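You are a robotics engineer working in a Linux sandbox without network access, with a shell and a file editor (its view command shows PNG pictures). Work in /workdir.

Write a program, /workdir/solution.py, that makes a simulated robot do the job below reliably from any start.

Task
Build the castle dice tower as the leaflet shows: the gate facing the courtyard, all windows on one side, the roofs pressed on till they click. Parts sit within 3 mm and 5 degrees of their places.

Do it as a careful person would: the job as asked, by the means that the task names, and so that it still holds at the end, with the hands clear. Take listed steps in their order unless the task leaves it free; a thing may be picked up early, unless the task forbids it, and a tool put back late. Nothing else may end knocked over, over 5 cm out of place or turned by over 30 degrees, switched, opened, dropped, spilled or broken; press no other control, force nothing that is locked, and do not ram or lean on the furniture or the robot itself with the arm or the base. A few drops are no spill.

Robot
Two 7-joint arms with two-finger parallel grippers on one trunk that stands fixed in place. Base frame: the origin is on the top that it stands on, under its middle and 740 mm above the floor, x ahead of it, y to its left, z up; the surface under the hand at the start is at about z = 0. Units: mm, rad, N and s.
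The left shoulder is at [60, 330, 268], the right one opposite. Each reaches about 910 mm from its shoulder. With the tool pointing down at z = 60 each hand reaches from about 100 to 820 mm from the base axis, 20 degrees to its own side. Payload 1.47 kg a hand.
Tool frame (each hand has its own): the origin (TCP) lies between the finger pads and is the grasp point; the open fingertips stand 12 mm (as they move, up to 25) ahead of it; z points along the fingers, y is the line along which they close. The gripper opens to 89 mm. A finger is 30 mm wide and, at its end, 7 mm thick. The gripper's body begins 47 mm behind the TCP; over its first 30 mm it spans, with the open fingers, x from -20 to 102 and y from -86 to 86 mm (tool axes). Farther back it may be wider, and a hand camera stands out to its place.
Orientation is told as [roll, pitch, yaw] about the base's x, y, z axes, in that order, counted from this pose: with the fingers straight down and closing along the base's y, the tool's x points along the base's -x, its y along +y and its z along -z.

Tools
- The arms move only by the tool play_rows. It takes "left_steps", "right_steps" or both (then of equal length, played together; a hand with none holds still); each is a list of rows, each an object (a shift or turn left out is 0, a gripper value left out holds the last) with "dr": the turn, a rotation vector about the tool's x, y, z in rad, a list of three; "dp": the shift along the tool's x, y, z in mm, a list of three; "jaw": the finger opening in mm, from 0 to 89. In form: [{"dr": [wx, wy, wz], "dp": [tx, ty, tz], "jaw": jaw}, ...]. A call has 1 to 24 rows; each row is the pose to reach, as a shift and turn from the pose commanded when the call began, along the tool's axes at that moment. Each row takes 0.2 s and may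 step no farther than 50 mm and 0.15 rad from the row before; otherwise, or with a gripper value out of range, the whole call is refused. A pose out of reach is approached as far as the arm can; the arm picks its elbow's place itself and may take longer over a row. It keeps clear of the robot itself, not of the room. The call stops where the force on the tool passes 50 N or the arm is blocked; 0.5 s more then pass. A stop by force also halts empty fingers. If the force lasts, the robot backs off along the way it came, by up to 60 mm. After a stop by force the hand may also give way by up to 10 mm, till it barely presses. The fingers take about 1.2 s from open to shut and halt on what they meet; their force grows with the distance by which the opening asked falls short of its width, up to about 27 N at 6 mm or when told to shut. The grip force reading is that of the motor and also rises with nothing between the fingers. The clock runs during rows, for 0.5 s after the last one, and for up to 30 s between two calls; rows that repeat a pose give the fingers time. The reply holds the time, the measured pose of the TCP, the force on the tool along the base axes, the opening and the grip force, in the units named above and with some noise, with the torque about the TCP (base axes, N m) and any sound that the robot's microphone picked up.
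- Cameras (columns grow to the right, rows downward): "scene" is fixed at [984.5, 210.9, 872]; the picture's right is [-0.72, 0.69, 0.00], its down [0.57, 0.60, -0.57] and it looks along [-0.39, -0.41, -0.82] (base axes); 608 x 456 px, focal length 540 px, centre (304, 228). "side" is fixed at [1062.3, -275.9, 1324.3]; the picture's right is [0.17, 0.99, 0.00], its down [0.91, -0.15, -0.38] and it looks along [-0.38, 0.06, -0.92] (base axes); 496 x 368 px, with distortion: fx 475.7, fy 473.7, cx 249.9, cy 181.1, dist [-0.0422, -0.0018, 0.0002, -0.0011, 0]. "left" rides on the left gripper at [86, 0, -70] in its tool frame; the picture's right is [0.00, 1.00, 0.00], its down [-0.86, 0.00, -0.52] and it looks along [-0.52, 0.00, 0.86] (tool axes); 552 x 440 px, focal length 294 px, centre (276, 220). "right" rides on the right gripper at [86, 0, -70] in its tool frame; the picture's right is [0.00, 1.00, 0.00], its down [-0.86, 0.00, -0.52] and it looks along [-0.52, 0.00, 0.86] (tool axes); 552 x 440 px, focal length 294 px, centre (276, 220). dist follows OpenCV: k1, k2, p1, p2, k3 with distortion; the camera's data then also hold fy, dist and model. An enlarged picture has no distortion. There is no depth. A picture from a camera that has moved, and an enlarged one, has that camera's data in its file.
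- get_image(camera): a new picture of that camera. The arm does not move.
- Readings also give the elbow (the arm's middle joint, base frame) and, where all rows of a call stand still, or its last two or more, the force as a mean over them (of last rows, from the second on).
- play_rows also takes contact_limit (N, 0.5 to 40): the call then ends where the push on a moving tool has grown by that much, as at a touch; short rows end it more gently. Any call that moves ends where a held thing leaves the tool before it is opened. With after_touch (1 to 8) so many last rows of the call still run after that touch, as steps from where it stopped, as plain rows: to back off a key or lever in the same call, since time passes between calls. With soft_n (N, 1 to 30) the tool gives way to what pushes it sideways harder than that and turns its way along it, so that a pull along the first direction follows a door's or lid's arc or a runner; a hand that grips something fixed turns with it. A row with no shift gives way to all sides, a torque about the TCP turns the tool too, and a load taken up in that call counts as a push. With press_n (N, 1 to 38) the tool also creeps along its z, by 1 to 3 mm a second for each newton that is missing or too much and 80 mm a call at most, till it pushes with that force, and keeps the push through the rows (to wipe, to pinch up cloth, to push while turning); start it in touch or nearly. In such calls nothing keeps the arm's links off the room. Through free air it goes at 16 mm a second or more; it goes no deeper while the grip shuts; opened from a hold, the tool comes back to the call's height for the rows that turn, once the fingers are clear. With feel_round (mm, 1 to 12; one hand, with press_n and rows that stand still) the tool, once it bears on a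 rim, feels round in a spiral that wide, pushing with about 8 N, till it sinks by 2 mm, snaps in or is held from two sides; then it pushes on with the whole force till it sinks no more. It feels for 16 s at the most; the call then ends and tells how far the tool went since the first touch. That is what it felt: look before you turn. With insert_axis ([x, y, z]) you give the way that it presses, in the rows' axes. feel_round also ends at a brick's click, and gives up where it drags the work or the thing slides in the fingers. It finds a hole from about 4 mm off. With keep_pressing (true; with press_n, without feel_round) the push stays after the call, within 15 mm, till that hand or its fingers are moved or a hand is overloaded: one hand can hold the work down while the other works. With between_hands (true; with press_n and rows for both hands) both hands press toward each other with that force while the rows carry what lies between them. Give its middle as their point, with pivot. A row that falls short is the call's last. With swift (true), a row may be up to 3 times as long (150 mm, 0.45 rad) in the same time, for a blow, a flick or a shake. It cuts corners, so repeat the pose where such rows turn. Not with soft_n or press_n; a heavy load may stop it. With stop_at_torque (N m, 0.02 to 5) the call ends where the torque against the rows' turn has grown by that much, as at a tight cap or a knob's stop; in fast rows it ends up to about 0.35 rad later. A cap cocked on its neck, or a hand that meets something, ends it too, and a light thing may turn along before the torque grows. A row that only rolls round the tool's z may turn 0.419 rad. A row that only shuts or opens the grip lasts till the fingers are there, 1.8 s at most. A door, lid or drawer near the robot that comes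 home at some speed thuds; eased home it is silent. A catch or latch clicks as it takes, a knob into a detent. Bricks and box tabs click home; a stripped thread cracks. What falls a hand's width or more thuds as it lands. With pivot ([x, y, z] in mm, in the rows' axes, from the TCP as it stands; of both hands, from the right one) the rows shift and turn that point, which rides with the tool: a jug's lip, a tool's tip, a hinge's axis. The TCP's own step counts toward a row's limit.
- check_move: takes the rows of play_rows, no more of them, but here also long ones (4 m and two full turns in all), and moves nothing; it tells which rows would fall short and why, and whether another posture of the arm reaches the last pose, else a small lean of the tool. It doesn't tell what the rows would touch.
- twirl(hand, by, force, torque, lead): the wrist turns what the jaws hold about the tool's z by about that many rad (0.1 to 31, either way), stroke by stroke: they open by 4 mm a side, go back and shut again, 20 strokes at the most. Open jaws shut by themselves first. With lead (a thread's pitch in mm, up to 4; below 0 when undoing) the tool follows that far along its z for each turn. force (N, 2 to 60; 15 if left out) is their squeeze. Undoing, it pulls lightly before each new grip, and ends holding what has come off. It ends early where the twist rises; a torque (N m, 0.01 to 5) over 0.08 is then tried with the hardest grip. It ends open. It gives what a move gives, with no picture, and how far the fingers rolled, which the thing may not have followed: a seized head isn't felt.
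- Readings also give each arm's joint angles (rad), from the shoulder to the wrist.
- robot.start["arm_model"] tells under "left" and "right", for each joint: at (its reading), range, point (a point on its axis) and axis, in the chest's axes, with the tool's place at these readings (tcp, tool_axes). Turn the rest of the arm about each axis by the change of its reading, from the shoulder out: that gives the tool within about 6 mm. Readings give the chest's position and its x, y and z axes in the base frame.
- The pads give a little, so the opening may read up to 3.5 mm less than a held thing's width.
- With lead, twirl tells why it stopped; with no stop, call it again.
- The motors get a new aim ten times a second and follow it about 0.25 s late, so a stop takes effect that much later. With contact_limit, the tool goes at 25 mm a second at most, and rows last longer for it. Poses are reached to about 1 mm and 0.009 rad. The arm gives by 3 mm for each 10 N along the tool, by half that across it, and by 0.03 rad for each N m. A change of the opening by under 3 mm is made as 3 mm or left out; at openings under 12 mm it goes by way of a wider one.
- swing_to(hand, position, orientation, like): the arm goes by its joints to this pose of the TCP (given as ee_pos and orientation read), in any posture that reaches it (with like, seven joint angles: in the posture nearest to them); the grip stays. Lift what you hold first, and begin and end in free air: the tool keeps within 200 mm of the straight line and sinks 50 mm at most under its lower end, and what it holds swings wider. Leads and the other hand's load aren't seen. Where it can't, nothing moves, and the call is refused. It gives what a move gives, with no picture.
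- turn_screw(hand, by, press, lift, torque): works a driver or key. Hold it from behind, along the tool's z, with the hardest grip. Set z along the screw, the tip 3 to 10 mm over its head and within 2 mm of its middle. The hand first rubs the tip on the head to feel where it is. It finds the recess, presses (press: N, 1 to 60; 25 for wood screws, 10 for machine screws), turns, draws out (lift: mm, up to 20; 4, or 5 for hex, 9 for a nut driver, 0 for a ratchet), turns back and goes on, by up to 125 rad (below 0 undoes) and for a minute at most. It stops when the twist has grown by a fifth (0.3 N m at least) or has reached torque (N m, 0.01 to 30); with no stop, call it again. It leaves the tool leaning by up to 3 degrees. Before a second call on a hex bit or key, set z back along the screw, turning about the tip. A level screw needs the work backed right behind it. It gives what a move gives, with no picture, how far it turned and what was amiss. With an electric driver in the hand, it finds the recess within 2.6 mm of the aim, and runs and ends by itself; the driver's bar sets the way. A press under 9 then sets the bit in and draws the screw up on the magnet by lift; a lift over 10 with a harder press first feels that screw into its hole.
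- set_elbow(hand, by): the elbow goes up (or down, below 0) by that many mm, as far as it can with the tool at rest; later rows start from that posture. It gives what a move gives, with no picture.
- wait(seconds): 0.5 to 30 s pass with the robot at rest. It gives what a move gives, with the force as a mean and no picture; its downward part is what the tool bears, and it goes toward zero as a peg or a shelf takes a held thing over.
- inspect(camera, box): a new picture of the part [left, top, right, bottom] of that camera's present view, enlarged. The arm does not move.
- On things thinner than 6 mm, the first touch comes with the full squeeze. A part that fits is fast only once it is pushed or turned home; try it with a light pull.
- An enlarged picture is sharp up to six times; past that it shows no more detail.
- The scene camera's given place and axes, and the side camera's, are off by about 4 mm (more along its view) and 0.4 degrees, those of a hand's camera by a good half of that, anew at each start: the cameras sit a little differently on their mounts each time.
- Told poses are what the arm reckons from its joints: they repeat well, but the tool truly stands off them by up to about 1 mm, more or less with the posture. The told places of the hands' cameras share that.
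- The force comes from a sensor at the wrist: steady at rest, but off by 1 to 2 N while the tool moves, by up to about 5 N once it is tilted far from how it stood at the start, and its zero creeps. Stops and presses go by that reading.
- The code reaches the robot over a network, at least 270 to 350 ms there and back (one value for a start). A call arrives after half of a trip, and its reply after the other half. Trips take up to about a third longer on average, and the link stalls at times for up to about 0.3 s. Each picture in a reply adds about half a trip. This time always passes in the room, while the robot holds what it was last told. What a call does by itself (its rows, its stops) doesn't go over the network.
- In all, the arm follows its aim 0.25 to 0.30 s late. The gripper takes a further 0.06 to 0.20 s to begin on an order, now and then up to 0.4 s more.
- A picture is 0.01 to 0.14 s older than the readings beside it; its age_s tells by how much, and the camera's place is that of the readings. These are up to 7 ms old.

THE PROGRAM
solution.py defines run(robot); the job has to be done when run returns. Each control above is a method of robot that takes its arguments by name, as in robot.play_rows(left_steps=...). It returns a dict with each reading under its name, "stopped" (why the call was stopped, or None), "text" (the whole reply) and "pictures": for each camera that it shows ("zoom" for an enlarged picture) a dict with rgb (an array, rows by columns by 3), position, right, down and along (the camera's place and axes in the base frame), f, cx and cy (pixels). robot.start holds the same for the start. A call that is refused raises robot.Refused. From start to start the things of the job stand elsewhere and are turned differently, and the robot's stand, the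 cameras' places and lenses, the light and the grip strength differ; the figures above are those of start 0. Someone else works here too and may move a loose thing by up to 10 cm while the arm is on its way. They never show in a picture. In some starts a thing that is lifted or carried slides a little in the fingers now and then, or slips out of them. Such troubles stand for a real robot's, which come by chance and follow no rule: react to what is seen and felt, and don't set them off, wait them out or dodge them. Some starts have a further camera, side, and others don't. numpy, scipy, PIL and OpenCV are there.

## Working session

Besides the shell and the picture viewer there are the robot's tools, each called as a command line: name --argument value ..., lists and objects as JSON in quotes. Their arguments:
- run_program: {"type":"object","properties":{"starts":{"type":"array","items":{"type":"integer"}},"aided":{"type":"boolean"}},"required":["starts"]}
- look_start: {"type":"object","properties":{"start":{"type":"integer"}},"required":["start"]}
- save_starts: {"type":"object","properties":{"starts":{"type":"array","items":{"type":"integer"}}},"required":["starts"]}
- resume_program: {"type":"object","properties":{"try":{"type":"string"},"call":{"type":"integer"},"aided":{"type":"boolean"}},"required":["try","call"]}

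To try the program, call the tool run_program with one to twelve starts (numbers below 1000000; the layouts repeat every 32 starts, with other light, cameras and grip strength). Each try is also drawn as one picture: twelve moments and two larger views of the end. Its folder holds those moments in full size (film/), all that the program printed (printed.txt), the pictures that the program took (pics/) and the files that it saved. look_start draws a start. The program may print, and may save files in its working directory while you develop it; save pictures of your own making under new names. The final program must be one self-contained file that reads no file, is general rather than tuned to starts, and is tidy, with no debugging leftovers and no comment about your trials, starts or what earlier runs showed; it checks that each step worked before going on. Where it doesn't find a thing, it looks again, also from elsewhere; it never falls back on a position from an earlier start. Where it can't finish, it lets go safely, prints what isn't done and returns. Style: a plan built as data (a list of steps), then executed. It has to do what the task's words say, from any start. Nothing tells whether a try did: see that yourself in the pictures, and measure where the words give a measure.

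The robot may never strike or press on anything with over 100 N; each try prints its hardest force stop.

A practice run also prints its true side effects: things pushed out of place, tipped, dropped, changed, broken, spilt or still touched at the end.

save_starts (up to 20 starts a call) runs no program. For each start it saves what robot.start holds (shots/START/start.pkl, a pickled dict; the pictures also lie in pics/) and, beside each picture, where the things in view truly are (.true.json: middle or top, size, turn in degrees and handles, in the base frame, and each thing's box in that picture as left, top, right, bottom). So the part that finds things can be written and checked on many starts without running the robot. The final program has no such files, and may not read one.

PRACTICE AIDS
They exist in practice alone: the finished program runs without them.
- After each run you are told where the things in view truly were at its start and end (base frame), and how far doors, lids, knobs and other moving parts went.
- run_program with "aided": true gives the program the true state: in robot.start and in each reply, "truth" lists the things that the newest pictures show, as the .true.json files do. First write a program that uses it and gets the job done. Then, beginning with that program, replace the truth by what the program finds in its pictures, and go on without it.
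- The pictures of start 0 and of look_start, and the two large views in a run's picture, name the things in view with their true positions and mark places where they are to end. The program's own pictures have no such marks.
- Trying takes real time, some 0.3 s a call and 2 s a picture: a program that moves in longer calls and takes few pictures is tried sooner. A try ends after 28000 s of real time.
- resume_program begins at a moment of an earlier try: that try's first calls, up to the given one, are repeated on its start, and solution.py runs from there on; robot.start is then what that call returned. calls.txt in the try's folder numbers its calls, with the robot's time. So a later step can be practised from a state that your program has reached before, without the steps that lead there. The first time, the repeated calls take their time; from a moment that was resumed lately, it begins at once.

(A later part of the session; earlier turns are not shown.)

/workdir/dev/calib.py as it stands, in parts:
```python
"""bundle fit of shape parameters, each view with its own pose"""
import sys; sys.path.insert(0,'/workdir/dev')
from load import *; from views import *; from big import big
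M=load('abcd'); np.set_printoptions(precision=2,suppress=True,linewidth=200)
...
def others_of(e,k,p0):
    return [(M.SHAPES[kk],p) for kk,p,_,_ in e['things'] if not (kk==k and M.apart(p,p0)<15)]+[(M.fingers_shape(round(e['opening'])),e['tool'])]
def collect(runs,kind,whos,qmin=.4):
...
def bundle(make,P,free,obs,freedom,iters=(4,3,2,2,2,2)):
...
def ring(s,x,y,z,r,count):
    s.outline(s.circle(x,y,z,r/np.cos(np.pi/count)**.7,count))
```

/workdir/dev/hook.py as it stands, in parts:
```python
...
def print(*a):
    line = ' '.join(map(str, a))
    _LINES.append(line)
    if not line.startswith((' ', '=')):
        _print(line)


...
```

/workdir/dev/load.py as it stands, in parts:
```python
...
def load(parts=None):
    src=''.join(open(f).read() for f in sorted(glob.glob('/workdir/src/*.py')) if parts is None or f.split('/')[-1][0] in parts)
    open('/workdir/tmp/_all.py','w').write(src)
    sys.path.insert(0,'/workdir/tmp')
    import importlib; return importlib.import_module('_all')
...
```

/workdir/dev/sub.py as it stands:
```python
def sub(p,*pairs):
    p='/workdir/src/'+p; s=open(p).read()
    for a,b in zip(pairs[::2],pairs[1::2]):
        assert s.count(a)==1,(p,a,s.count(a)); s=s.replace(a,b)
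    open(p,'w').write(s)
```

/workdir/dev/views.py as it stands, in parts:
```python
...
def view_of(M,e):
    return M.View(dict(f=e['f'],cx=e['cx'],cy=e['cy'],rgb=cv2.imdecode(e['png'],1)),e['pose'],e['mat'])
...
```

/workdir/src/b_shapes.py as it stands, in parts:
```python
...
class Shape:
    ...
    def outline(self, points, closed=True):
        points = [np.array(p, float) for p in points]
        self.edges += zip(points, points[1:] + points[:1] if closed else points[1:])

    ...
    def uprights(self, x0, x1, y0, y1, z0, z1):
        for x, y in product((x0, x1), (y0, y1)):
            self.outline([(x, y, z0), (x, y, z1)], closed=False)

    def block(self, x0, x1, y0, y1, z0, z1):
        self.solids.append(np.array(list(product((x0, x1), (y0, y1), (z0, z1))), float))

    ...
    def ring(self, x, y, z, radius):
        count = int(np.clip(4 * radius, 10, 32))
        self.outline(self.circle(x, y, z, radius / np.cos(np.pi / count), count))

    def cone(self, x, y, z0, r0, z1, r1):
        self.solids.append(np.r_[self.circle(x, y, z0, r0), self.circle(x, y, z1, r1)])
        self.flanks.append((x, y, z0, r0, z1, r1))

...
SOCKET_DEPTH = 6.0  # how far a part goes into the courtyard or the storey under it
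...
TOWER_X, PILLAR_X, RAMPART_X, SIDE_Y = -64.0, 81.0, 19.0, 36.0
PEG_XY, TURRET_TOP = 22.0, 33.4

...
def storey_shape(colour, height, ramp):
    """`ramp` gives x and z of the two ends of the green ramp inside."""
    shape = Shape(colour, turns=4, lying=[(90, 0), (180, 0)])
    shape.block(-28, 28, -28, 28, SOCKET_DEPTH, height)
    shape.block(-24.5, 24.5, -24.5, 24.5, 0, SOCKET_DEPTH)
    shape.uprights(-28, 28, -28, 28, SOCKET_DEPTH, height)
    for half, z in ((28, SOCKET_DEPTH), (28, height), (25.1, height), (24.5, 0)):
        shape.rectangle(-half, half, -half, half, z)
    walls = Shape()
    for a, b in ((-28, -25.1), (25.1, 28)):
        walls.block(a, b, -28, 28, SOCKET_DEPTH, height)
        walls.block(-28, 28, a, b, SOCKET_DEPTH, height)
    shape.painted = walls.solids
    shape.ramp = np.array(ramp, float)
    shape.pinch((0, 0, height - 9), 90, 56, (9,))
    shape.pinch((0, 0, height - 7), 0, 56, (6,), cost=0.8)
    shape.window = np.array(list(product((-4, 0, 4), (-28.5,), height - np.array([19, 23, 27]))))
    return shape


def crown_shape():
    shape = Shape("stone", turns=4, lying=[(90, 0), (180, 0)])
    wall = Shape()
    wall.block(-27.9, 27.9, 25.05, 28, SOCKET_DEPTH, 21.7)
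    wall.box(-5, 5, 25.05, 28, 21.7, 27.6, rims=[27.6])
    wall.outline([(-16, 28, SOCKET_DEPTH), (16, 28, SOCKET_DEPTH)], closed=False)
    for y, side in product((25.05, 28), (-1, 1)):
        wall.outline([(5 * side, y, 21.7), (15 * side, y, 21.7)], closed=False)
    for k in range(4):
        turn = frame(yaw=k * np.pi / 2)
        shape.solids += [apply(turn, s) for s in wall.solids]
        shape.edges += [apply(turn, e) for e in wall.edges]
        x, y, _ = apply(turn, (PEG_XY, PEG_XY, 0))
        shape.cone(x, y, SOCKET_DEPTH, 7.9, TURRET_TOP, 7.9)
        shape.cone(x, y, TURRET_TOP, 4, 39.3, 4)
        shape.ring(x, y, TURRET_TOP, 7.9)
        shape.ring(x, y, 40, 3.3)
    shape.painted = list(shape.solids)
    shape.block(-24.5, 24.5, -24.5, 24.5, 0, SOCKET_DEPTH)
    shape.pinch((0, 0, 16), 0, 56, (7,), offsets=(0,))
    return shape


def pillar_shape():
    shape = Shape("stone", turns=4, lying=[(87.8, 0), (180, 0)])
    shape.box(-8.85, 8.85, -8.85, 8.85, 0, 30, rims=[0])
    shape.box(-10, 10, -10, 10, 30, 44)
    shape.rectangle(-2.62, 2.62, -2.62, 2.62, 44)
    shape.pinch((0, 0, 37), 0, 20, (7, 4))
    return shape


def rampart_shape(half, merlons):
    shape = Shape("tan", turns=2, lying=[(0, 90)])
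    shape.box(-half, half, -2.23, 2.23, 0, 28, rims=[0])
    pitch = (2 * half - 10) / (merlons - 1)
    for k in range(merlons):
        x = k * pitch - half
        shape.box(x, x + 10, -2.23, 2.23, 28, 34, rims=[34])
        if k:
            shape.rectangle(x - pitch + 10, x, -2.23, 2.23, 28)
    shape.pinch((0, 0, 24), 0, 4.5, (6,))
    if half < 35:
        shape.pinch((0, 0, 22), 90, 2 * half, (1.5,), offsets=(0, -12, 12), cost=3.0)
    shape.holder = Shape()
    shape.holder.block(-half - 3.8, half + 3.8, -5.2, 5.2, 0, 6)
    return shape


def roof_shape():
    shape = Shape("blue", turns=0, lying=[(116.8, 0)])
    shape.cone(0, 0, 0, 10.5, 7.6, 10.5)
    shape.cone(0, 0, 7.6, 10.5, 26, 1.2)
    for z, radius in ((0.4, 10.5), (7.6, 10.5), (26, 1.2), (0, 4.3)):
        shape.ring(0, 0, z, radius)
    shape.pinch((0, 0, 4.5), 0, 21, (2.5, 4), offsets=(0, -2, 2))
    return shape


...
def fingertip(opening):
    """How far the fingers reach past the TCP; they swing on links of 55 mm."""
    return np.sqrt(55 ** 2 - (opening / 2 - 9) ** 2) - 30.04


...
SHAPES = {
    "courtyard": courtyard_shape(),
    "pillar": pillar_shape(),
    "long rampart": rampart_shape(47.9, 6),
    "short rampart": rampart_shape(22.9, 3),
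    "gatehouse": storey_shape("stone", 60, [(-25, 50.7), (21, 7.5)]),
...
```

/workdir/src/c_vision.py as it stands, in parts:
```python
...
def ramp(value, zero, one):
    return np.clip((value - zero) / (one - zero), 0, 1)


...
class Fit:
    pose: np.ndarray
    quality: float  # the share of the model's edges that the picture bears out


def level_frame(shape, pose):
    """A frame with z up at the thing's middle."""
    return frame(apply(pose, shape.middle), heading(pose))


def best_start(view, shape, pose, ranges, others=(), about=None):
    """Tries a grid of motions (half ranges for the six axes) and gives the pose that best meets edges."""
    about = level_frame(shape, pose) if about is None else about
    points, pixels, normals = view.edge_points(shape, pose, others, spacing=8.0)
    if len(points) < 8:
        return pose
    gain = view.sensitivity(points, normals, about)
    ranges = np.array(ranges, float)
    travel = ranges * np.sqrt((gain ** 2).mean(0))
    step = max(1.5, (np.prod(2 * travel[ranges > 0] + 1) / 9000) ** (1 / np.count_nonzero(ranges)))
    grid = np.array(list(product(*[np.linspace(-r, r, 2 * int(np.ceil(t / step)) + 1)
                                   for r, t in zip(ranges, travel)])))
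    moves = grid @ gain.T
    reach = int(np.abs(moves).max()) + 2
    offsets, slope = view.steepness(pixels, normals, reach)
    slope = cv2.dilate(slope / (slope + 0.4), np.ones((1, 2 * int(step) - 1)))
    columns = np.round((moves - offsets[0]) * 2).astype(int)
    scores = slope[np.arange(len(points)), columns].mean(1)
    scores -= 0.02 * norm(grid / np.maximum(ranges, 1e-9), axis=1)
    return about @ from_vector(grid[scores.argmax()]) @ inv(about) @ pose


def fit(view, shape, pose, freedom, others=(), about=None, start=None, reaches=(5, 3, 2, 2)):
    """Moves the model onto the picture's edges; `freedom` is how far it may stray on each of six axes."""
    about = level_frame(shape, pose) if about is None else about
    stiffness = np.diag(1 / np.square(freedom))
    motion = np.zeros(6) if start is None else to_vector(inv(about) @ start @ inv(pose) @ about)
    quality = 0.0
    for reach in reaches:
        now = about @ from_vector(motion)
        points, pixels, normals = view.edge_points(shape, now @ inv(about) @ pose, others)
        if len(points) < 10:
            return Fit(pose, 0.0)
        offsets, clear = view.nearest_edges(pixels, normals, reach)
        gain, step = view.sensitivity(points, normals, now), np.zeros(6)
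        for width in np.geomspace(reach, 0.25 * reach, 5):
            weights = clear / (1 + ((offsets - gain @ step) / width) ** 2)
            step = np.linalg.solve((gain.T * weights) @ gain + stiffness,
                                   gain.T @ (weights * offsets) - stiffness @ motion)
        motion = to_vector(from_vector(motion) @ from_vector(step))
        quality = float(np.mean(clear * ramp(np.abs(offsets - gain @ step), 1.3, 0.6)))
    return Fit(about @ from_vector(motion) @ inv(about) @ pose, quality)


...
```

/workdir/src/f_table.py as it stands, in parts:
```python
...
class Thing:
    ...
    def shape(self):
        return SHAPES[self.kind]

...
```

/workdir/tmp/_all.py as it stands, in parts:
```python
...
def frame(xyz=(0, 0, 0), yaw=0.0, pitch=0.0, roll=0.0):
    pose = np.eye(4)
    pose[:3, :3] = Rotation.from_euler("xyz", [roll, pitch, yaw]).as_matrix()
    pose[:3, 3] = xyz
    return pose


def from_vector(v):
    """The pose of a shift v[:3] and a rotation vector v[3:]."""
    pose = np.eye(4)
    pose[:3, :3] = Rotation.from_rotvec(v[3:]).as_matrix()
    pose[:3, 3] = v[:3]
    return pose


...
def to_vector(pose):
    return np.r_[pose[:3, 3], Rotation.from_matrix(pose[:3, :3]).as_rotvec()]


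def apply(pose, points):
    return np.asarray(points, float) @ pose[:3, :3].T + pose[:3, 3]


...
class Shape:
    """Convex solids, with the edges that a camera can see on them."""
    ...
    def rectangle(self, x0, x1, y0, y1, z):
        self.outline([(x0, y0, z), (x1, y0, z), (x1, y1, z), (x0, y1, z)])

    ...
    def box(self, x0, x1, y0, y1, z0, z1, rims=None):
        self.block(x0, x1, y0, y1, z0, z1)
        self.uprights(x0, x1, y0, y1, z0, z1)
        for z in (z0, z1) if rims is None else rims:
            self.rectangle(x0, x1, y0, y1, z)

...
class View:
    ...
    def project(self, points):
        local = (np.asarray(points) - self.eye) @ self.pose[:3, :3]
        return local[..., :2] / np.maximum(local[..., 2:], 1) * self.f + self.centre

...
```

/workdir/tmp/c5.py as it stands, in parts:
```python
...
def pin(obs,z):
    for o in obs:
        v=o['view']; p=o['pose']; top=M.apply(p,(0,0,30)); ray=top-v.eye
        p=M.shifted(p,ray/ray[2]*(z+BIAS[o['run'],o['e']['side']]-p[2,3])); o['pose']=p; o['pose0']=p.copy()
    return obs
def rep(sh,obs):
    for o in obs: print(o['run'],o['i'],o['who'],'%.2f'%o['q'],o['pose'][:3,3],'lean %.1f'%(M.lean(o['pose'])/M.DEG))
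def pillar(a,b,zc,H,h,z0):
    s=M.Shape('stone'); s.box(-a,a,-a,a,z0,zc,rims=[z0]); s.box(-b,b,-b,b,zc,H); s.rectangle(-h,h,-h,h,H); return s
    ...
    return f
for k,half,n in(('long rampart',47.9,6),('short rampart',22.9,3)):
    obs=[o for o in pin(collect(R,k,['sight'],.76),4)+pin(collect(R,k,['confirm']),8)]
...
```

View /workdir/tmp/a.png

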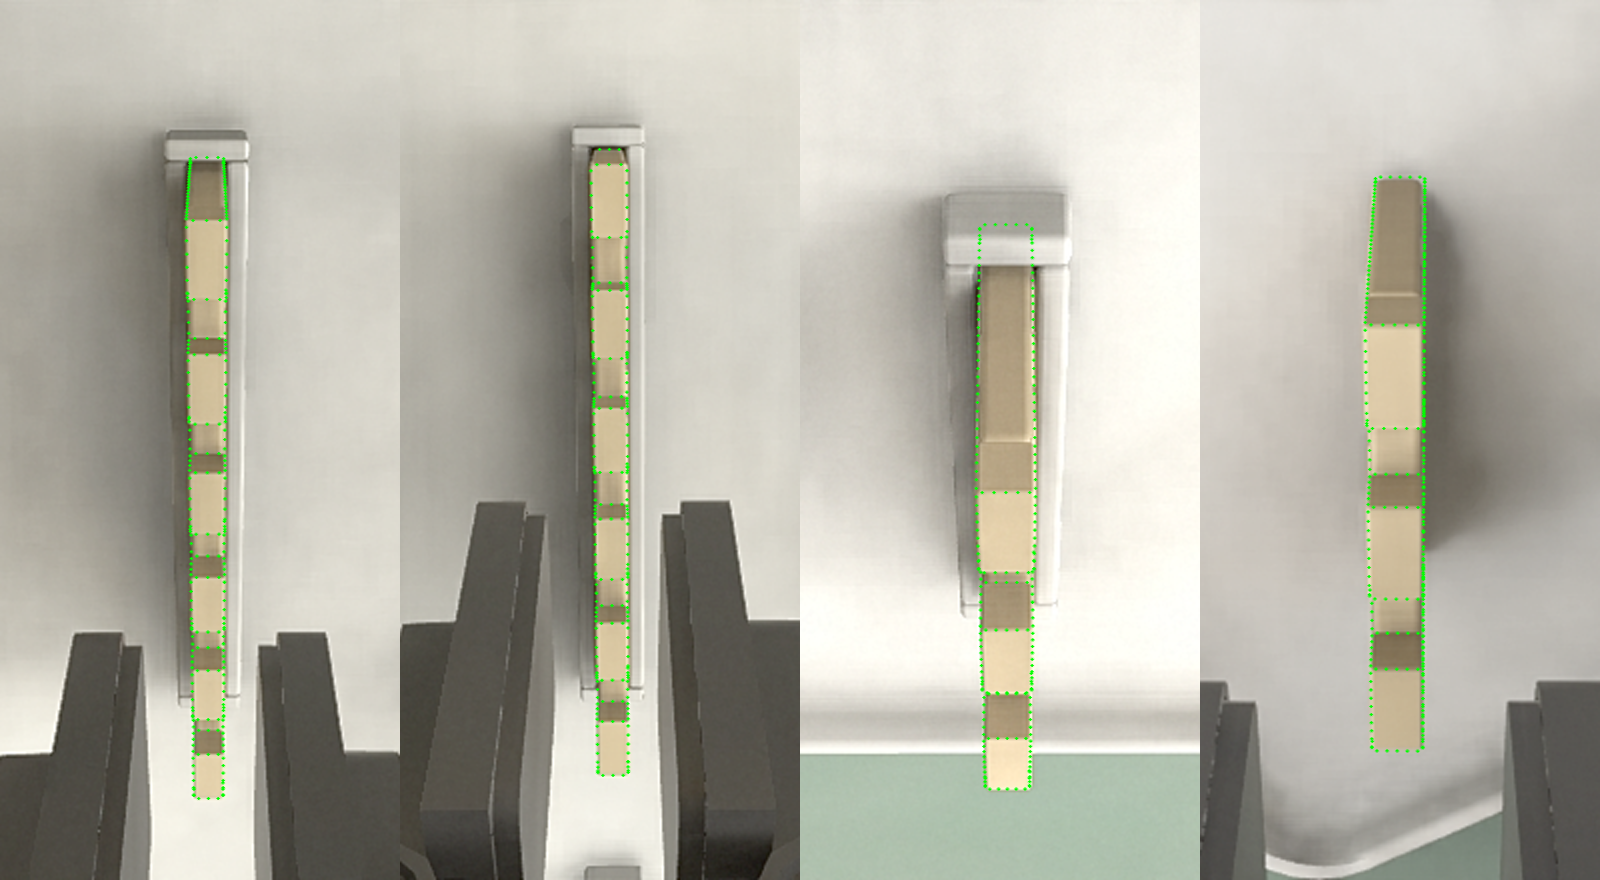

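```bash
cd /workdir && cat > tmp/c6.py <<'E'
exec(open('/workdir/tmp/c5.py').read().split("def pillar")[0])
def pillar(a,b,zc,H,h,z0):
    s=M.Shape('stone'); s.box(-a,a,-a,a,z0,zc,rims=[z0]); s.box(-b,b,-b,b,zc,H); s.rectangle(-h,h,-h,h,H); return s
obs=pin(collect(R,'pillar',['sight']),4)
sh=bundle(pillar,dict(a=8.8,b=9.95,zc=30,H=44,h=2.65,z0=0.2),['a','b','zc','h','z0'],obs,(5,5,.02,.003,.003,.1)); rep(sh,obs)
def rampart(n):
    def f(half,t,tm,zv,H,w,z0,hb):
        s=M.Shape('tan'); s.box(-hb,hb,-t,t,z0,zv,rims=[z0]); pitch=(2*half-w)/(n-1)
        for k in range(n):
            x=k*pitch-half; s.box(x,x+w,-tm,tm,zv,H,rims=[H])
            if k: s.rectangle(x-pitch+w,x,-t,t,zv)
        return s
    return f
for k,half,n in(('long rampart',47.75,6),('short rampart',22.85,3)):
    obs=[o for o in pin(collect(R,k,['sight'],.76),4)+pin(collect(R,k,['confirm']),8)]
    sh=bundle(rampart(n),dict(half=half,hb=half,t=2.23,tm=2.43,zv=28.2,H=34,w=9.85,z0=0),['half','t','tm','zv','w'],obs,(5,5,.02,.01,.002,.1),iters=(4,3,2,2,2)); rep(sh,obs)
E
OMP_NUM_THREADS=1 python tmp/c6.py | sed 's/np.float64//g'
```

```text
{'a': (8.79), 'b': (9.98), 'zc': (29.86), 'h': (2.67), 'z0': (0.19)} 0.931
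{'a': (8.79), 'b': (9.98), 'zc': (29.85), 'h': (2.67), 'z0': (0.18)} 0.94
{'a': (8.8), 'b': (9.98), 'zc': (29.85), 'h': (2.67), 'z0': (0.17)} 0.939
{'a': (8.8), 'b': (9.98), 'zc': (29.85), 'h': (2.67), 'z0': (0.17)} 0.94
{'a': (8.8), 'b': (9.98), 'zc': (29.85), 'h': (2.67), 'z0': (0.17)} 0.939
{'a': (8.8), 'b': (9.98), 'zc': (29.85), 'h': (2.67), 'z0': (0.17)} 0.939
014_start0 11 sight 0.98 [465.07  -0.19   3.95] lean 0.3
014_start0 14 sight 0.93 [464.49  54.37   3.75] lean 0.5
014_start26 12 sight 0.91 [457.7   63.86   3.5 ] lean 0.4
014_start26 15 sight 0.94 [457.84   9.08   3.5 ] lean 0.3
{'half': (47.75), 't': (2.31), 'tm': (2.42), 'zv': (28.27), 'w': (9.81)} 0.859
{'half': (47.75), 't': (2.36), 'tm': (2.42), 'zv': (28.27), 'w': (9.81)} 0.927
{'half': (47.74), 't': (2.37), 'tm': (2.42), 'zv': (28.28), 'w': (9.81)} 0.948
{'half': (47.75), 't': (2.38), 'tm': (2.42), 'zv': (28.28), 'w': (9.81)} 0.952
{'half': (47.75), 't': (2.38), 'tm': (2.42), 'zv': (28.28), 'w': (9.81)} 0.953
014_start0 21 sight 0.93 [594.8   49.75   3.95] lean 0.1
014_start0 24 sight 0.97 [649.62  49.39   3.95] lean 0.0
014_start0 26 sight 0.95 [649.25  49.33   3.95] lean 0.2
014_start26 67 sight 0.92 [587.6   60.31   3.5 ] lean 0.6
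014_start26 70 sight 0.97 [641.43  59.85   3.8 ] lean 0.2
014_start0 23 confirm 0.95 [ 523.31 -179.7     7.95] lean 0.0
014_start0 28 confirm 0.96 [ 594.2  -190.78    7.95] lean 0.2
014_start26 69 confirm 0.93 [ 582.3  -219.75    7.5 ] lean 0.2
014_start26 72 confirm 0.98 [ 510.59 -224.58    7.8 ] lean 0.1
{'half': (22.86), 't': (2.35), 'tm': (2.44), 'zv': (28.23), 'w': (9.9)} 0.55
{'half': (22.87), 't': (2.4), 'tm': (2.45), 'zv': (28.24), 'w': (9.91)} 0.822
{'half': (22.88), 't': (2.43), 'tm': (2.46), 'zv': (28.24), 'w': (9.91)} 0.854
{'half': (22.88), 't': (2.46), 'tm': (2.47), 'zv': (28.24), 'w': (9.91)} 0.86
{'half': (22.88), 't': (2.48), 'tm': (2.47), 'zv': (28.24), 'w': (9.91)} 0.87
014_start0 17 sight 0.85 [650.27 169.31   3.95] lean 0.3
014_start26 18 sight 0.77 [641.96 180.72   3.8 ] lean 0.3
014_start26 54 sight 0.78 [453.78  27.58   3.5 ] lean 0.4
014_start0 20 confirm 0.99 [ 568.6  -123.55    7.95] lean 0.2
014_start26 66 confirm 0.96 [ 549.64 -284.24    7.5 ] lean 0.5
```

```bash
cd /workdir && cat > tmp/e1.py <<'E'
import sys; sys.path.insert(0,'/workdir/dev')
from sub import sub
sub('b_shapes.py',
"radius / np.cos(np.pi / count), count))","radius * (1 + (np.pi / count) ** 2 / 3), count))",
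"PEG_XY, TURRET_TOP = 22.0, 33.4","PEG_XY, TURRET_TOP = 22.0, 33.6",
"""    shape.block(-28, 28, -28, 28, SOCKET_DEPTH, height)
    shape.block(-24.5, 24.5, -24.5, 24.5, 0, SOCKET_DEPTH)
    shape.uprights(-28, 28, -28, 28, SOCKET_DEPTH, height)
    for half, z in ((28, SOCKET_DEPTH), (28, height), (25.1, height), (24.5, 0)):
        shape.rectangle(-half, half, -half, half, z)
    walls = Shape()
    for a, b in ((-28, -25.1), (25.1, 28)):
""","""    shape.box(-27.83, 27.83, -27.83, 27.83, SOCKET_DEPTH, height)
    shape.block(-24.5, 24.5, -24.5, 24.5, 0, SOCKET_DEPTH)
    for half, z in ((24.98, height), (24.5, 0)):
        shape.rectangle(-half, half, -half, half, z)
    walls = Shape()
    for a, b in ((-28, -25), (25, 28)):
""",
"""    wall.block(-27.9, 27.9, 25.05, 28, SOCKET_DEPTH, 21.7)
    wall.box(-5, 5, 25.05, 28, 21.7, 27.6, rims=[27.6])
    wall.outline([(-16, 28, SOCKET_DEPTH), (16, 28, SOCKET_DEPTH)], closed=False)
    for y, side in product((25.05, 28), (-1, 1)):
        wall.outline([(5 * side, y, 21.7), (15 * side, y, 21.7)], closed=False)
""","""    inner, outer = 25.09, 27.87
    wall.block(-PEG_XY, PEG_XY, inner, outer, SOCKET_DEPTH, 22)
    wall.box(-4.92, 4.92, inner, outer, 22, 27.93, rims=[27.93])
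    wall.outline([(-16, outer, SOCKET_DEPTH), (16, outer, SOCKET_DEPTH)], closed=False)
    for y, side in product((inner, outer), (-1, 1)):
        wall.outline([(5 * side, y, 22), (15 * side, y, 22)], closed=False)
""",
"""        shape.cone(x, y, SOCKET_DEPTH, 7.9, TURRET_TOP, 7.9)
        shape.cone(x, y, TURRET_TOP, 4, 39.3, 4)
        shape.ring(x, y, TURRET_TOP, 7.9)
        shape.ring(x, y, 40, 3.3)
""","""        shape.cone(x, y, SOCKET_DEPTH, 7.8, TURRET_TOP, 7.8)
        shape.cone(x, y, TURRET_TOP, 4, 39.04, 4)
        for z, radius in ((TURRET_TOP, 7.8), (39.04, 4), (40.06, 3)):
            shape.ring(x, y, z, radius)
""",
"""    shape.box(-8.85, 8.85, -8.85, 8.85, 0, 30, rims=[0])
    shape.box(-10, 10, -10, 10, 30, 44)
    shape.rectangle(-2.62, 2.62, -2.62, 2.62, 44)
""","""    shape.box(-8.8, 8.8, -8.8, 8.8, 0.15, 29.85, rims=[0.15])
    shape.box(-9.98, 9.98, -9.98, 9.98, 29.85, 44)
    shape.rectangle(-2.67, 2.67, -2.67, 2.67, 44)
""",
"""    shape.box(-half, half, -2.23, 2.23, 0, 28, rims=[0])
    pitch = (2 * half - 10) / (merlons - 1)
    for k in range(merlons):
        x = k * pitch - half
        shape.box(x, x + 10, -2.23, 2.23, 28, 34, rims=[34])
        if k:
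            shape.rectangle(x - pitch + 10, x, -2.23, 2.23, 28)
""","""    merlon, sill, face = 9.85, 28.25, 2.43
    shape.box(-half, half, -face, face, 0, sill, rims=[0])
    pitch = (2 * half - merlon) / (merlons - 1)
    for k in range(merlons):
        x = k * pitch - half
        shape.box(x, x + merlon, -face, face, sill, 34, rims=[34])
        if k:
            shape.rectangle(x - pitch + merlon, x, -face, face, sill)
""",
"rampart_shape(47.9, 6)","rampart_shape(47.75, 6)","rampart_shape(22.9, 3)","rampart_shape(22.87, 3)",
"""    shape.cone(0, 0, 0, 10.5, 7.6, 10.5)
    shape.cone(0, 0, 7.6, 10.5, 26, 1.2)
    for z, radius in ((0.4, 10.5), (7.6, 10.5), (26, 1.2), (0, 4.3)):
        shape.ring(0, 0, z, radius)
""","""    profile = [(0, 9.92), (0.52, 10.42), (8.02, 10.42), (25.93, 1.21)]
    for low, high in zip(profile, profile[1:]):
        shape.cone(0, 0, *low, *high)
    for z, radius in profile + [(0, 4.66)]:
        shape.ring(0, 0, z, radius)
""")
sub('c_vision.py',
"    quality: float  # the share of the model's edges that the picture bears out\n",
"""    quality: float  # the share of the model's edges that the picture bears out


def fair_shares(normals):
    \"\"\"Weights that give the edges of each direction about the same say.\"\"\"
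    weights = 1 / np.maximum(((normals @ normals.T) ** 8).mean(1), 0.1)
    return weights / weights.sum()
""",
"slope[np.arange(len(points)), columns].mean(1)","slope[np.arange(len(points)), columns] @ fair_shares(normals)",
"quality = float(np.mean(clear * ramp(np.abs(offsets - gain @ step), 1.3, 0.6)))",
"quality = float(fair_shares(normals) @ (clear * ramp(np.abs(offsets - gain @ step), 1.3, 0.6)))")
E
python tmp/e1.py; grep -h "jaw<take" runs/014*/dev.txt | grep -oE " o[0-9.]+" | tr '\n' ' '
cat > tmp/b1.py <<'E'
import sys,re; sys.path.insert(0,'/workdir/dev')
from calib import *
import time
rng=np.random.default_rng(0)
def settle(view,sh,pose,others,about):
    twist=3*sh.wobble
    res=[]
    st=M.best_start(view,sh,pose,(2,0,1,0,.03,0),others,about)
    res.append(M.fit(view,sh,pose,(1.5,.3,.4,.004,.03,twist),others,about,st))
    for pitch in np.arange(-.32,.33,.08):
        st=about@M.frame(pitch=pitch)@M.inv(about)@pose
        st=M.best_start(view,sh,st,(7,0,9,0,.04,0),others,about)
        st=M.best_start(view,sh,st,(2,0,2,0,.04,0),others,about)
        res.append(M.fit(view,sh,pose,(5,.3,8,.004,.3,twist),others,about,st))
    return res
for r,lim in(('014_start0',60),('014_start26',100)):
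    L=pickle.load(open(f'/workdir/runs/{r}/log.pkl','rb'))
    for i,e in enumerate(L[:lim]):
        fs=[f for f in e['fits'] if f[0]=='measure_load']
        if not fs or (fs[0][1]=='roof' and i%4): continue
        k,p=fs[0][1],fs[0][2]; sh=M.SHAPES[k]; v=view_of(M,e); oth=others_of(e,k,p)
        about=e['tool']@M.frame((0,0,M.fingertip(e['opening'])-8)); t=time.time()
        res=settle(v,sh,p,oth,about); t=time.time()-t
        d=lambda a,b:M.to_vector(M.inv(about)@b@M.inv(a)@about)[[0,2,4]]*(1,1,57.3)
        best=max(res[1:],key=lambda x:x.quality)
        far=[x for x in res[1:] if M.norm(M.apply(x.pose,sh.corners)-M.apply(best.pose,sh.corners),axis=1).max()>1.5]
        out=''
        for n in range(4):
            slip=about@M.from_vector(rng.uniform(-1,1,6)*(4,0,6,0,.2,0))@M.inv(about)@best.pose
            rs=settle(v,sh,slip,oth,about); b=max(rs[1:],key=lambda x:x.quality)
            out+=' | %.2f>%.2f e%.1f'%(rs[0].quality,b.quality,M.norm(M.apply(b.pose,sh.corners)-M.apply(best.pose,sh.corners),axis=1).max())
        print(r[4:],i,k[:9],'tight %.2f'%res[0].quality,d(p,res[0].pose),'wide %.2f'%best.quality,d(p,best.pose),'rival %.2f'%max([x.quality for x in far],default=0),'%.1fs'%t,out)
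E
OMP_NUM_THREADS=1 python tmp/b1.py
```

```text
 o20.2  o20.2  o4.7  o4.7  o5.0  o4.7  o56.2  o56.2  o56.2  o56.2  o20.5  o20.9  o20.9  o20.9  o20.9  o20.9  o20.9  o20.9  o20.0  o20.0  o5.2  o4.8  o4.8  o4.8  o5.2  o4.8  o56.0  o56.0  o56.0  o68.0  o56.0  o20.4  o20.4  o20.8  o20.8  o20.8  o20.4  o20.8  o20.8 start0 12 pillar tight 0.83 [-0.21  0.4   0.05] wide 0.83 [-0.27  0.45  0.08] rival 0.64 0.7s  | 0.36>0.84 e0.1 | 0.76>0.83 e0.0 | 0.33>0.84 e0.0 | 0.43>0.84 e0.1
start0 15 pillar tight 0.62 [ 0.25 -0.2   0.21] wide 0.61 [ 0.32 -0.27  0.18] rival 0.54 0.5s  | 0.37>0.60 e0.1 | 0.34>0.59 e8.2 | 0.44>0.60 e8.2 | 0.52>0.57 e0.4
start0 18 short ram tight 0.72 [-0.71  0.8  -0.11] wide 0.73 [ 0.47 -0.2   0.67] rival 0.73 0.5s  | 0.48>0.74 e2.7 | 0.70>0.74 e2.7 | 0.57>0.74 e0.9 | 0.45>0.75 e0.7
start0 19 short ram tight 0.68 [-0.25  0.21 -0.31] wide 0.65 [-4.59  3.83 19.85] rival 0.65 0.6s  | 0.66>0.85 e14.9 | 0.59>0.83 e16.7 | 0.53>0.68 e4.7 | 0.54>0.83 e15.7
start0 22 long ramp tight 0.87 [-0.09  0.48 -0.22] wide 0.87 [-0.18  0.57 -0.28] rival 0.52 0.6s  | 0.55>0.87 e0.0 | 0.79>0.87 e0.0 | 0.52>0.87 e0.0 | 0.53>0.87 e0.0
start0 25 long ramp tight 0.86 [-0.2   0.08 -0.19] wide 0.86 [-0.24  0.12 -0.23] rival 0.62 0.4s  | 0.49>0.86 e0.1 | 0.61>0.85 e0.5 | 0.52>0.85 e0.5 | 0.55>0.85 e0.1
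start0 27 long ramp tight 0.86 [ 0.23  0.08 -0.31] wide 0.86 [ 0.22  0.09 -0.33] rival 0.55 0.7s  | 0.48>0.86 e0.0 | 0.46>0.86 e0.0 | 0.51>0.86 e0.0 | 0.65>0.86 e0.0
start0 30 gatehouse tight 0.89 [ 0.38 -0.43  0.03] wide 0.89 [ 0.38 -0.44  0.03] rival 0.59 1.4s  | 0.42>0.89 e0.0 | 0.29>0.89 e0.0 | 0.32>0.89 e0.0 | 0.45>0.89 e0.0
start0 33 beige sto tight 0.88 [ 0.9  -0.44 -0.03] wide 0.88 [ 0.91 -0.44 -0.02] rival 0.36 1.4s  | 0.32>0.88 e0.0 | 0.50>0.88 e0.0 | 0.55>0.88 e0.0 | 0.44>0.88 e0.0
start0 36 purple st tight 0.91 [ 0.43 -0.31 -0.09] wide 0.91 [ 0.43 -0.32 -0.09] rival 0.57 1.3s  | 0.28>0.91 e0.0 | 0.62>0.91 e0.0 | 0.91>0.91 e0.0 | 0.40>0.91 e0.0
start0 41 crown tight 0.84 [ 0.21  0.45 -0.06] wide 0.84 [ 0.21  0.45 -0.06] rival 0.40 2.3s  | 0.32>0.84 e0.0 | 0.34>0.84 e0.0 | 0.29>0.85 e0.0 | 0.33>0.84 e0.0
start0 48 roof tight 0.75 [ 1.52 -1.18  0.02] wide 0.75 [ 1.69 -1.36  0.03] rival 0.56 0.6s  | 0.75>0.75 e0.0 | 0.28>0.75 e0.0 | 0.22>0.75 e0.0 | 0.20>0.75 e0.0
start0 52 roof tight 0.74 [ 1.45 -1.15  0.07] wide 0.76 [ 1.63 -1.33  0.07] rival 0.47 0.6s  | 0.76>0.76 e0.0 | 0.21>0.76 e0.0 | 0.34>0.75 e0.0 | 0.17>0.75 e0.0
start0 56 roof tight 0.80 [ 0.97 -0.91  0.02] wide 0.79 [ 1.16 -1.12 -0.  ] rival 0.64 0.4s  | 0.80>0.79 e0.0 | 0.52>0.79 e0.0 | 0.76>0.79 e0.0 | 0.79>0.79 e0.0
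start26 13 pillar tight 0.64 [-0.45  0.1  -0.01] wide 0.64 [-0.49  0.14  0.01] rival 0.59 0.6s  | 0.51>0.59 e0.1 | 0.52>0.59 e6.9 | 0.38>0.64 e0.0 | 0.54>0.63 e0.0
start26 16 pillar tight 0.53 [-0.59  0.47 -0.06] wide 0.58 [-1.04  1.44 -6.89] rival 0.54 0.4s  | 0.48>0.63 e0.8 | 0.45>0.62 e0.6 | 0.47>0.63 e0.6 | 0.40>0.57 e5.5
start26 19 short ram tight 0.83 [1.16 0.1  0.27] wide 0.86 [-1.46  2.65 -0.3 ] rival 0.71 0.2s  | 0.70>0.90 e5.5 | 0.67>0.90 e5.5 | 0.69>0.89 e0.1 | 0.62>0.90 e5.5
start26 20 short ram tight 0.81 [ 1.72 -0.01  2.25] wide 0.92 [ 5.58  4.95 19.87] rival 0.75 0.3s  | 0.69>0.93 e2.5 | 0.67>0.92 e5.1 | 0.65>0.92 e2.1 | 0.62>0.92 e0.4
start26 21 short ram tight 0.79 [-0.56  0.52 -0.02] wide 0.91 [-4.09  3.91 -0.63] rival 0.59 0.3s  | 0.49>0.90 e0.3 | 0.45>0.91 e0.1 | 0.68>0.91 e0.3 | 0.60>0.90 e0.3
start26 22 short ram tight 0.75 [-0.53  0.51 -0.15] wide 0.89 [-3.97  3.79 -0.8 ] rival 0.86 0.3s  | 0.51>0.89 e0.1 | 0.49>0.89 e0.4 | 0.80>0.89 e0.1 | 0.53>0.90 e0.5
start26 23 short ram tight 0.72 [-0.49  0.47 -0.06] wide 0.92 [-3.18  3.04 -0.74] rival 0.76 0.3s  | 0.92>0.93 e0.1 | 0.92>0.93 e13.8 | 0.92>0.93 e0.6 | 0.58>0.93 e0.5
start26 24 short ram tight 0.73 [-0.33  0.31 -0.06] wide 0.86 [-6.32  6.   -0.84] rival 0.80 0.3s  | 0.44>0.87 e0.2 | 0.53>0.86 e0.1 | 0.61>0.87 e0.1 | 0.59>0.87 e0.2
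start26 25 short ram tight 0.64 [-1.22  1.26  0.1 ] wide 0.83 [-8.3   7.94 -1.27] rival 0.82 0.4s  | 0.57>0.84 e3.7 | 0.56>0.84 e11.3 | 0.60>0.84 e3.7 | 0.83>0.84 e11.3
start26 52 short ram tight 0.40 [1.76 0.82 0.33] wide 0.77 [ -2.38  -2.2  -12.19] rival 0.54 0.4s  | 0.49>0.80 e0.0 | 0.60>0.80 e0.0 | 0.52>0.80 e0.0 | 0.55>0.80 e0.1
start26 55 short ram tight 0.67 [-0.06  0.33  0.1 ] wide 0.69 [-0.71  0.89 -0.22] rival 0.68 0.5s  | 0.67>0.69 e0.1 | 0.62>0.69 e0.1 | 0.59>0.69 e0.1 | 0.56>0.68 e0.1
start26 56 short ram tight 0.60 [-0.53  0.41 -0.28] wide 0.66 [-6.2   4.76 -3.37] rival 0.56 0.4s  | 0.69>0.70 e2.3 | 0.48>0.68 e1.2 | 0.46>0.68 e1.1 | 0.55>0.68 e1.3
start26 57 short ram tight 0.56 [-0.52  0.4  -0.05] wide 0.62 [-6.43  4.96 -3.26] rival 0.53 0.3s  | 0.51>0.62 e0.4 | 0.50>0.59 e23.2 | 0.44>0.62 e0.4 | 0.51>0.62 e0.5
start26 58 short ram tight 0.64 [-0.57  0.36 -0.44] wide 0.65 [-7.44  5.66 -3.92] rival 0.64 0.3s  | 0.50>0.64 e10.0 | 0.49>0.64 e1.0 | 0.45>0.64 e1.2 | 0.55>0.64 e1.3
start26 59 short ram tight 0.60 [-0.6   0.4  -0.38] wide 0.61 [-7.77  5.93 -3.76] rival 0.59 0.3s  | 0.64>0.62 e0.5 | 0.41>0.63 e0.8 | 0.46>0.66 e2.7 | 0.61>0.60 e0.2
start26 60 short ram tight 0.61 [-0.6   0.44 -0.37] wide 0.72 [-6.17  4.76 -3.35] rival 0.63 0.3s  | 0.53>0.70 e1.6 | 0.55>0.71 e1.3 | 0.51>0.70 e1.6 | 0.51>0.70 e1.5
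start26 61 short ram tight 0.64 [-0.52  0.35 -0.33] wide 0.60 [-6.92  5.27 -3.5 ] rival 0.56 0.4s  | 0.43>0.70 e7.2 | 0.42>0.65 e1.8 | 0.52>0.65 e3.6 | 0.59>0.67 e14.2
start26 62 short ram tight 0.61 [-0.57  0.4  -0.41] wide 0.65 [-7.11  5.44 -3.57] rival 0.55 0.4s  | 0.55>0.64 e0.7 | 0.49>0.64 e0.6 | 0.66>0.65 e0.5 | 0.42>0.65 e0.2
start26 63 short ram tight 0.54 [-0.59  0.47 -0.16] wide 0.73 [-7.01  5.46 -3.61] rival 0.64 0.5s  | 0.59>0.73 e0.1 | 0.60>0.74 e0.3 | 0.53>0.73 e0.1 | 0.49>0.73 e0.0
start26 65 short ram tight 0.78 [-0.05  0.24  0.84] wide 0.80 [-1.36  1.37  0.16] rival 0.69 0.3s  | 0.58>0.81 e0.1 | 0.54>0.80 e0.1 | 0.78>0.81 e0.0 | 0.53>0.80 e0.1
start26 68 long ramp tight 0.80 [-0.06  0.26 -0.26] wide 0.81 [-0.17  0.37 -0.36] rival 0.55 0.7s  | 0.80>0.80 e0.1 | 0.58>0.80 e0.2 | 0.44>0.80 e0.2 | 0.45>0.80 e0.1
start26 71 long ramp tight 0.80 [ 0.01  0.03 -0.03] wide 0.80 [ 0.01  0.03 -0.03] rival 0.56 0.5s  | 0.51>0.80 e0.0 | 0.46>0.80 e0.0 | 0.52>0.80 e0.0 | 0.62>0.80 e0.0
start26 74 gatehouse tight 0.92 [-0.05 -0.33 -0.18] wide 0.92 [-0.04 -0.33 -0.18] rival 0.62 1.3s  | 0.61>0.92 e0.0 | 0.47>0.92 e0.0 | 0.58>0.92 e0.0 | 0.92>0.92 e0.0
start26 77 beige sto tight 0.88 [ 0.28 -0.44 -0.04] wide 0.88 [ 0.29 -0.44 -0.04] rival 0.51 1.4s  | 0.88>0.88 e0.0 | 0.41>0.88 e0.0 | 0.35>0.88 e0.0 | 0.29>0.88 e0.0
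start26 80 purple st tight 0.84 [ 0.44 -0.16 -0.16] wide 0.84 [ 0.45 -0.17 -0.17] rival 0.55 1.4s  | 0.54>0.84 e0.0 | 0.84>0.84 e0.0 | 0.56>0.84 e0.0 | 0.55>0.84 e0.0
start26 85 crown tight 0.85 [ 0.22  0.4  -0.12] wide 0.85 [ 0.22  0.4  -0.12] rival 0.41 2.4s  | 0.53>0.85 e0.0 | 0.47>0.85 e0.0 | 0.34>0.85 e0.0 | 0.30>0.85 e0.0
start26 88 roof tight 0.88 [ 0.67 -0.13 -0.5 ] wide 0.87 [ 0.7  -0.16 -0.5 ] rival 0.56 0.4s  | 0.28>0.87 e0.0 | 0.90>0.87 e0.0 | 0.89>0.87 e0.0 | 0.27>0.87 e0.0
start26 92 roof tight 0.87 [ 1.85 -1.44  0.78] wide 0.86 [ 2.18 -1.78  0.74] rival 0.53 0.4s  | 0.47>0.86 e0.0 | 0.86>0.86 e0.0 | 0.19>0.85 e0.0 | 0.86>0.86 e0.0
start26 96 roof tight 0.82 [ 1.17 -1.4  -0.03] wide 0.81 [ 1.49 -1.72 -0.08] rival 0.55 0.6s  | 0.20>0.82 e0.0 | 0.20>0.82 e0.0 | 0.47>0.82 e0.0 | 0.82>0.82 e0.0
```

```bash
cd /workdir && cat > tmp/b2.py <<'E'
import sys,re; sys.path.insert(0,'/workdir/dev')
from calib import *
ims=[]
for r,i in (('014_start0',18),('014_start0',19),('014_start26',19),('014_start26',55),('014_start26',65),('014_start26',16)):
    e=pickle.load(open(f'/workdir/runs/{r}/log.pkl','rb'))[i]
    f=[f for f in e['fits'] if f[0]=='measure_load'][0]; k,p=f[1],f[2]; sh=M.SHAPES[k]; v=view_of(M,e)
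    c=v.project(M.apply(p,sh.middle))[0]
    for it in ([],[(sh,p,others_of(e,k,p),(0,255,0))]):
        ims.append(big(M,v,it,[int(c-50*(1+(k=='pillar')*.4)),100,int(c+50*(1+(k=='pillar')*.4)),440],k=3,gamma=.45))
cv2.imwrite('/workdir/tmp/a.png',cv2.resize(np.hstack(ims),None,fx=.5,fy=.8,interpolation=cv2.INTER_AREA))
E
python tmp/b2.py
```

```text
(no output)
```

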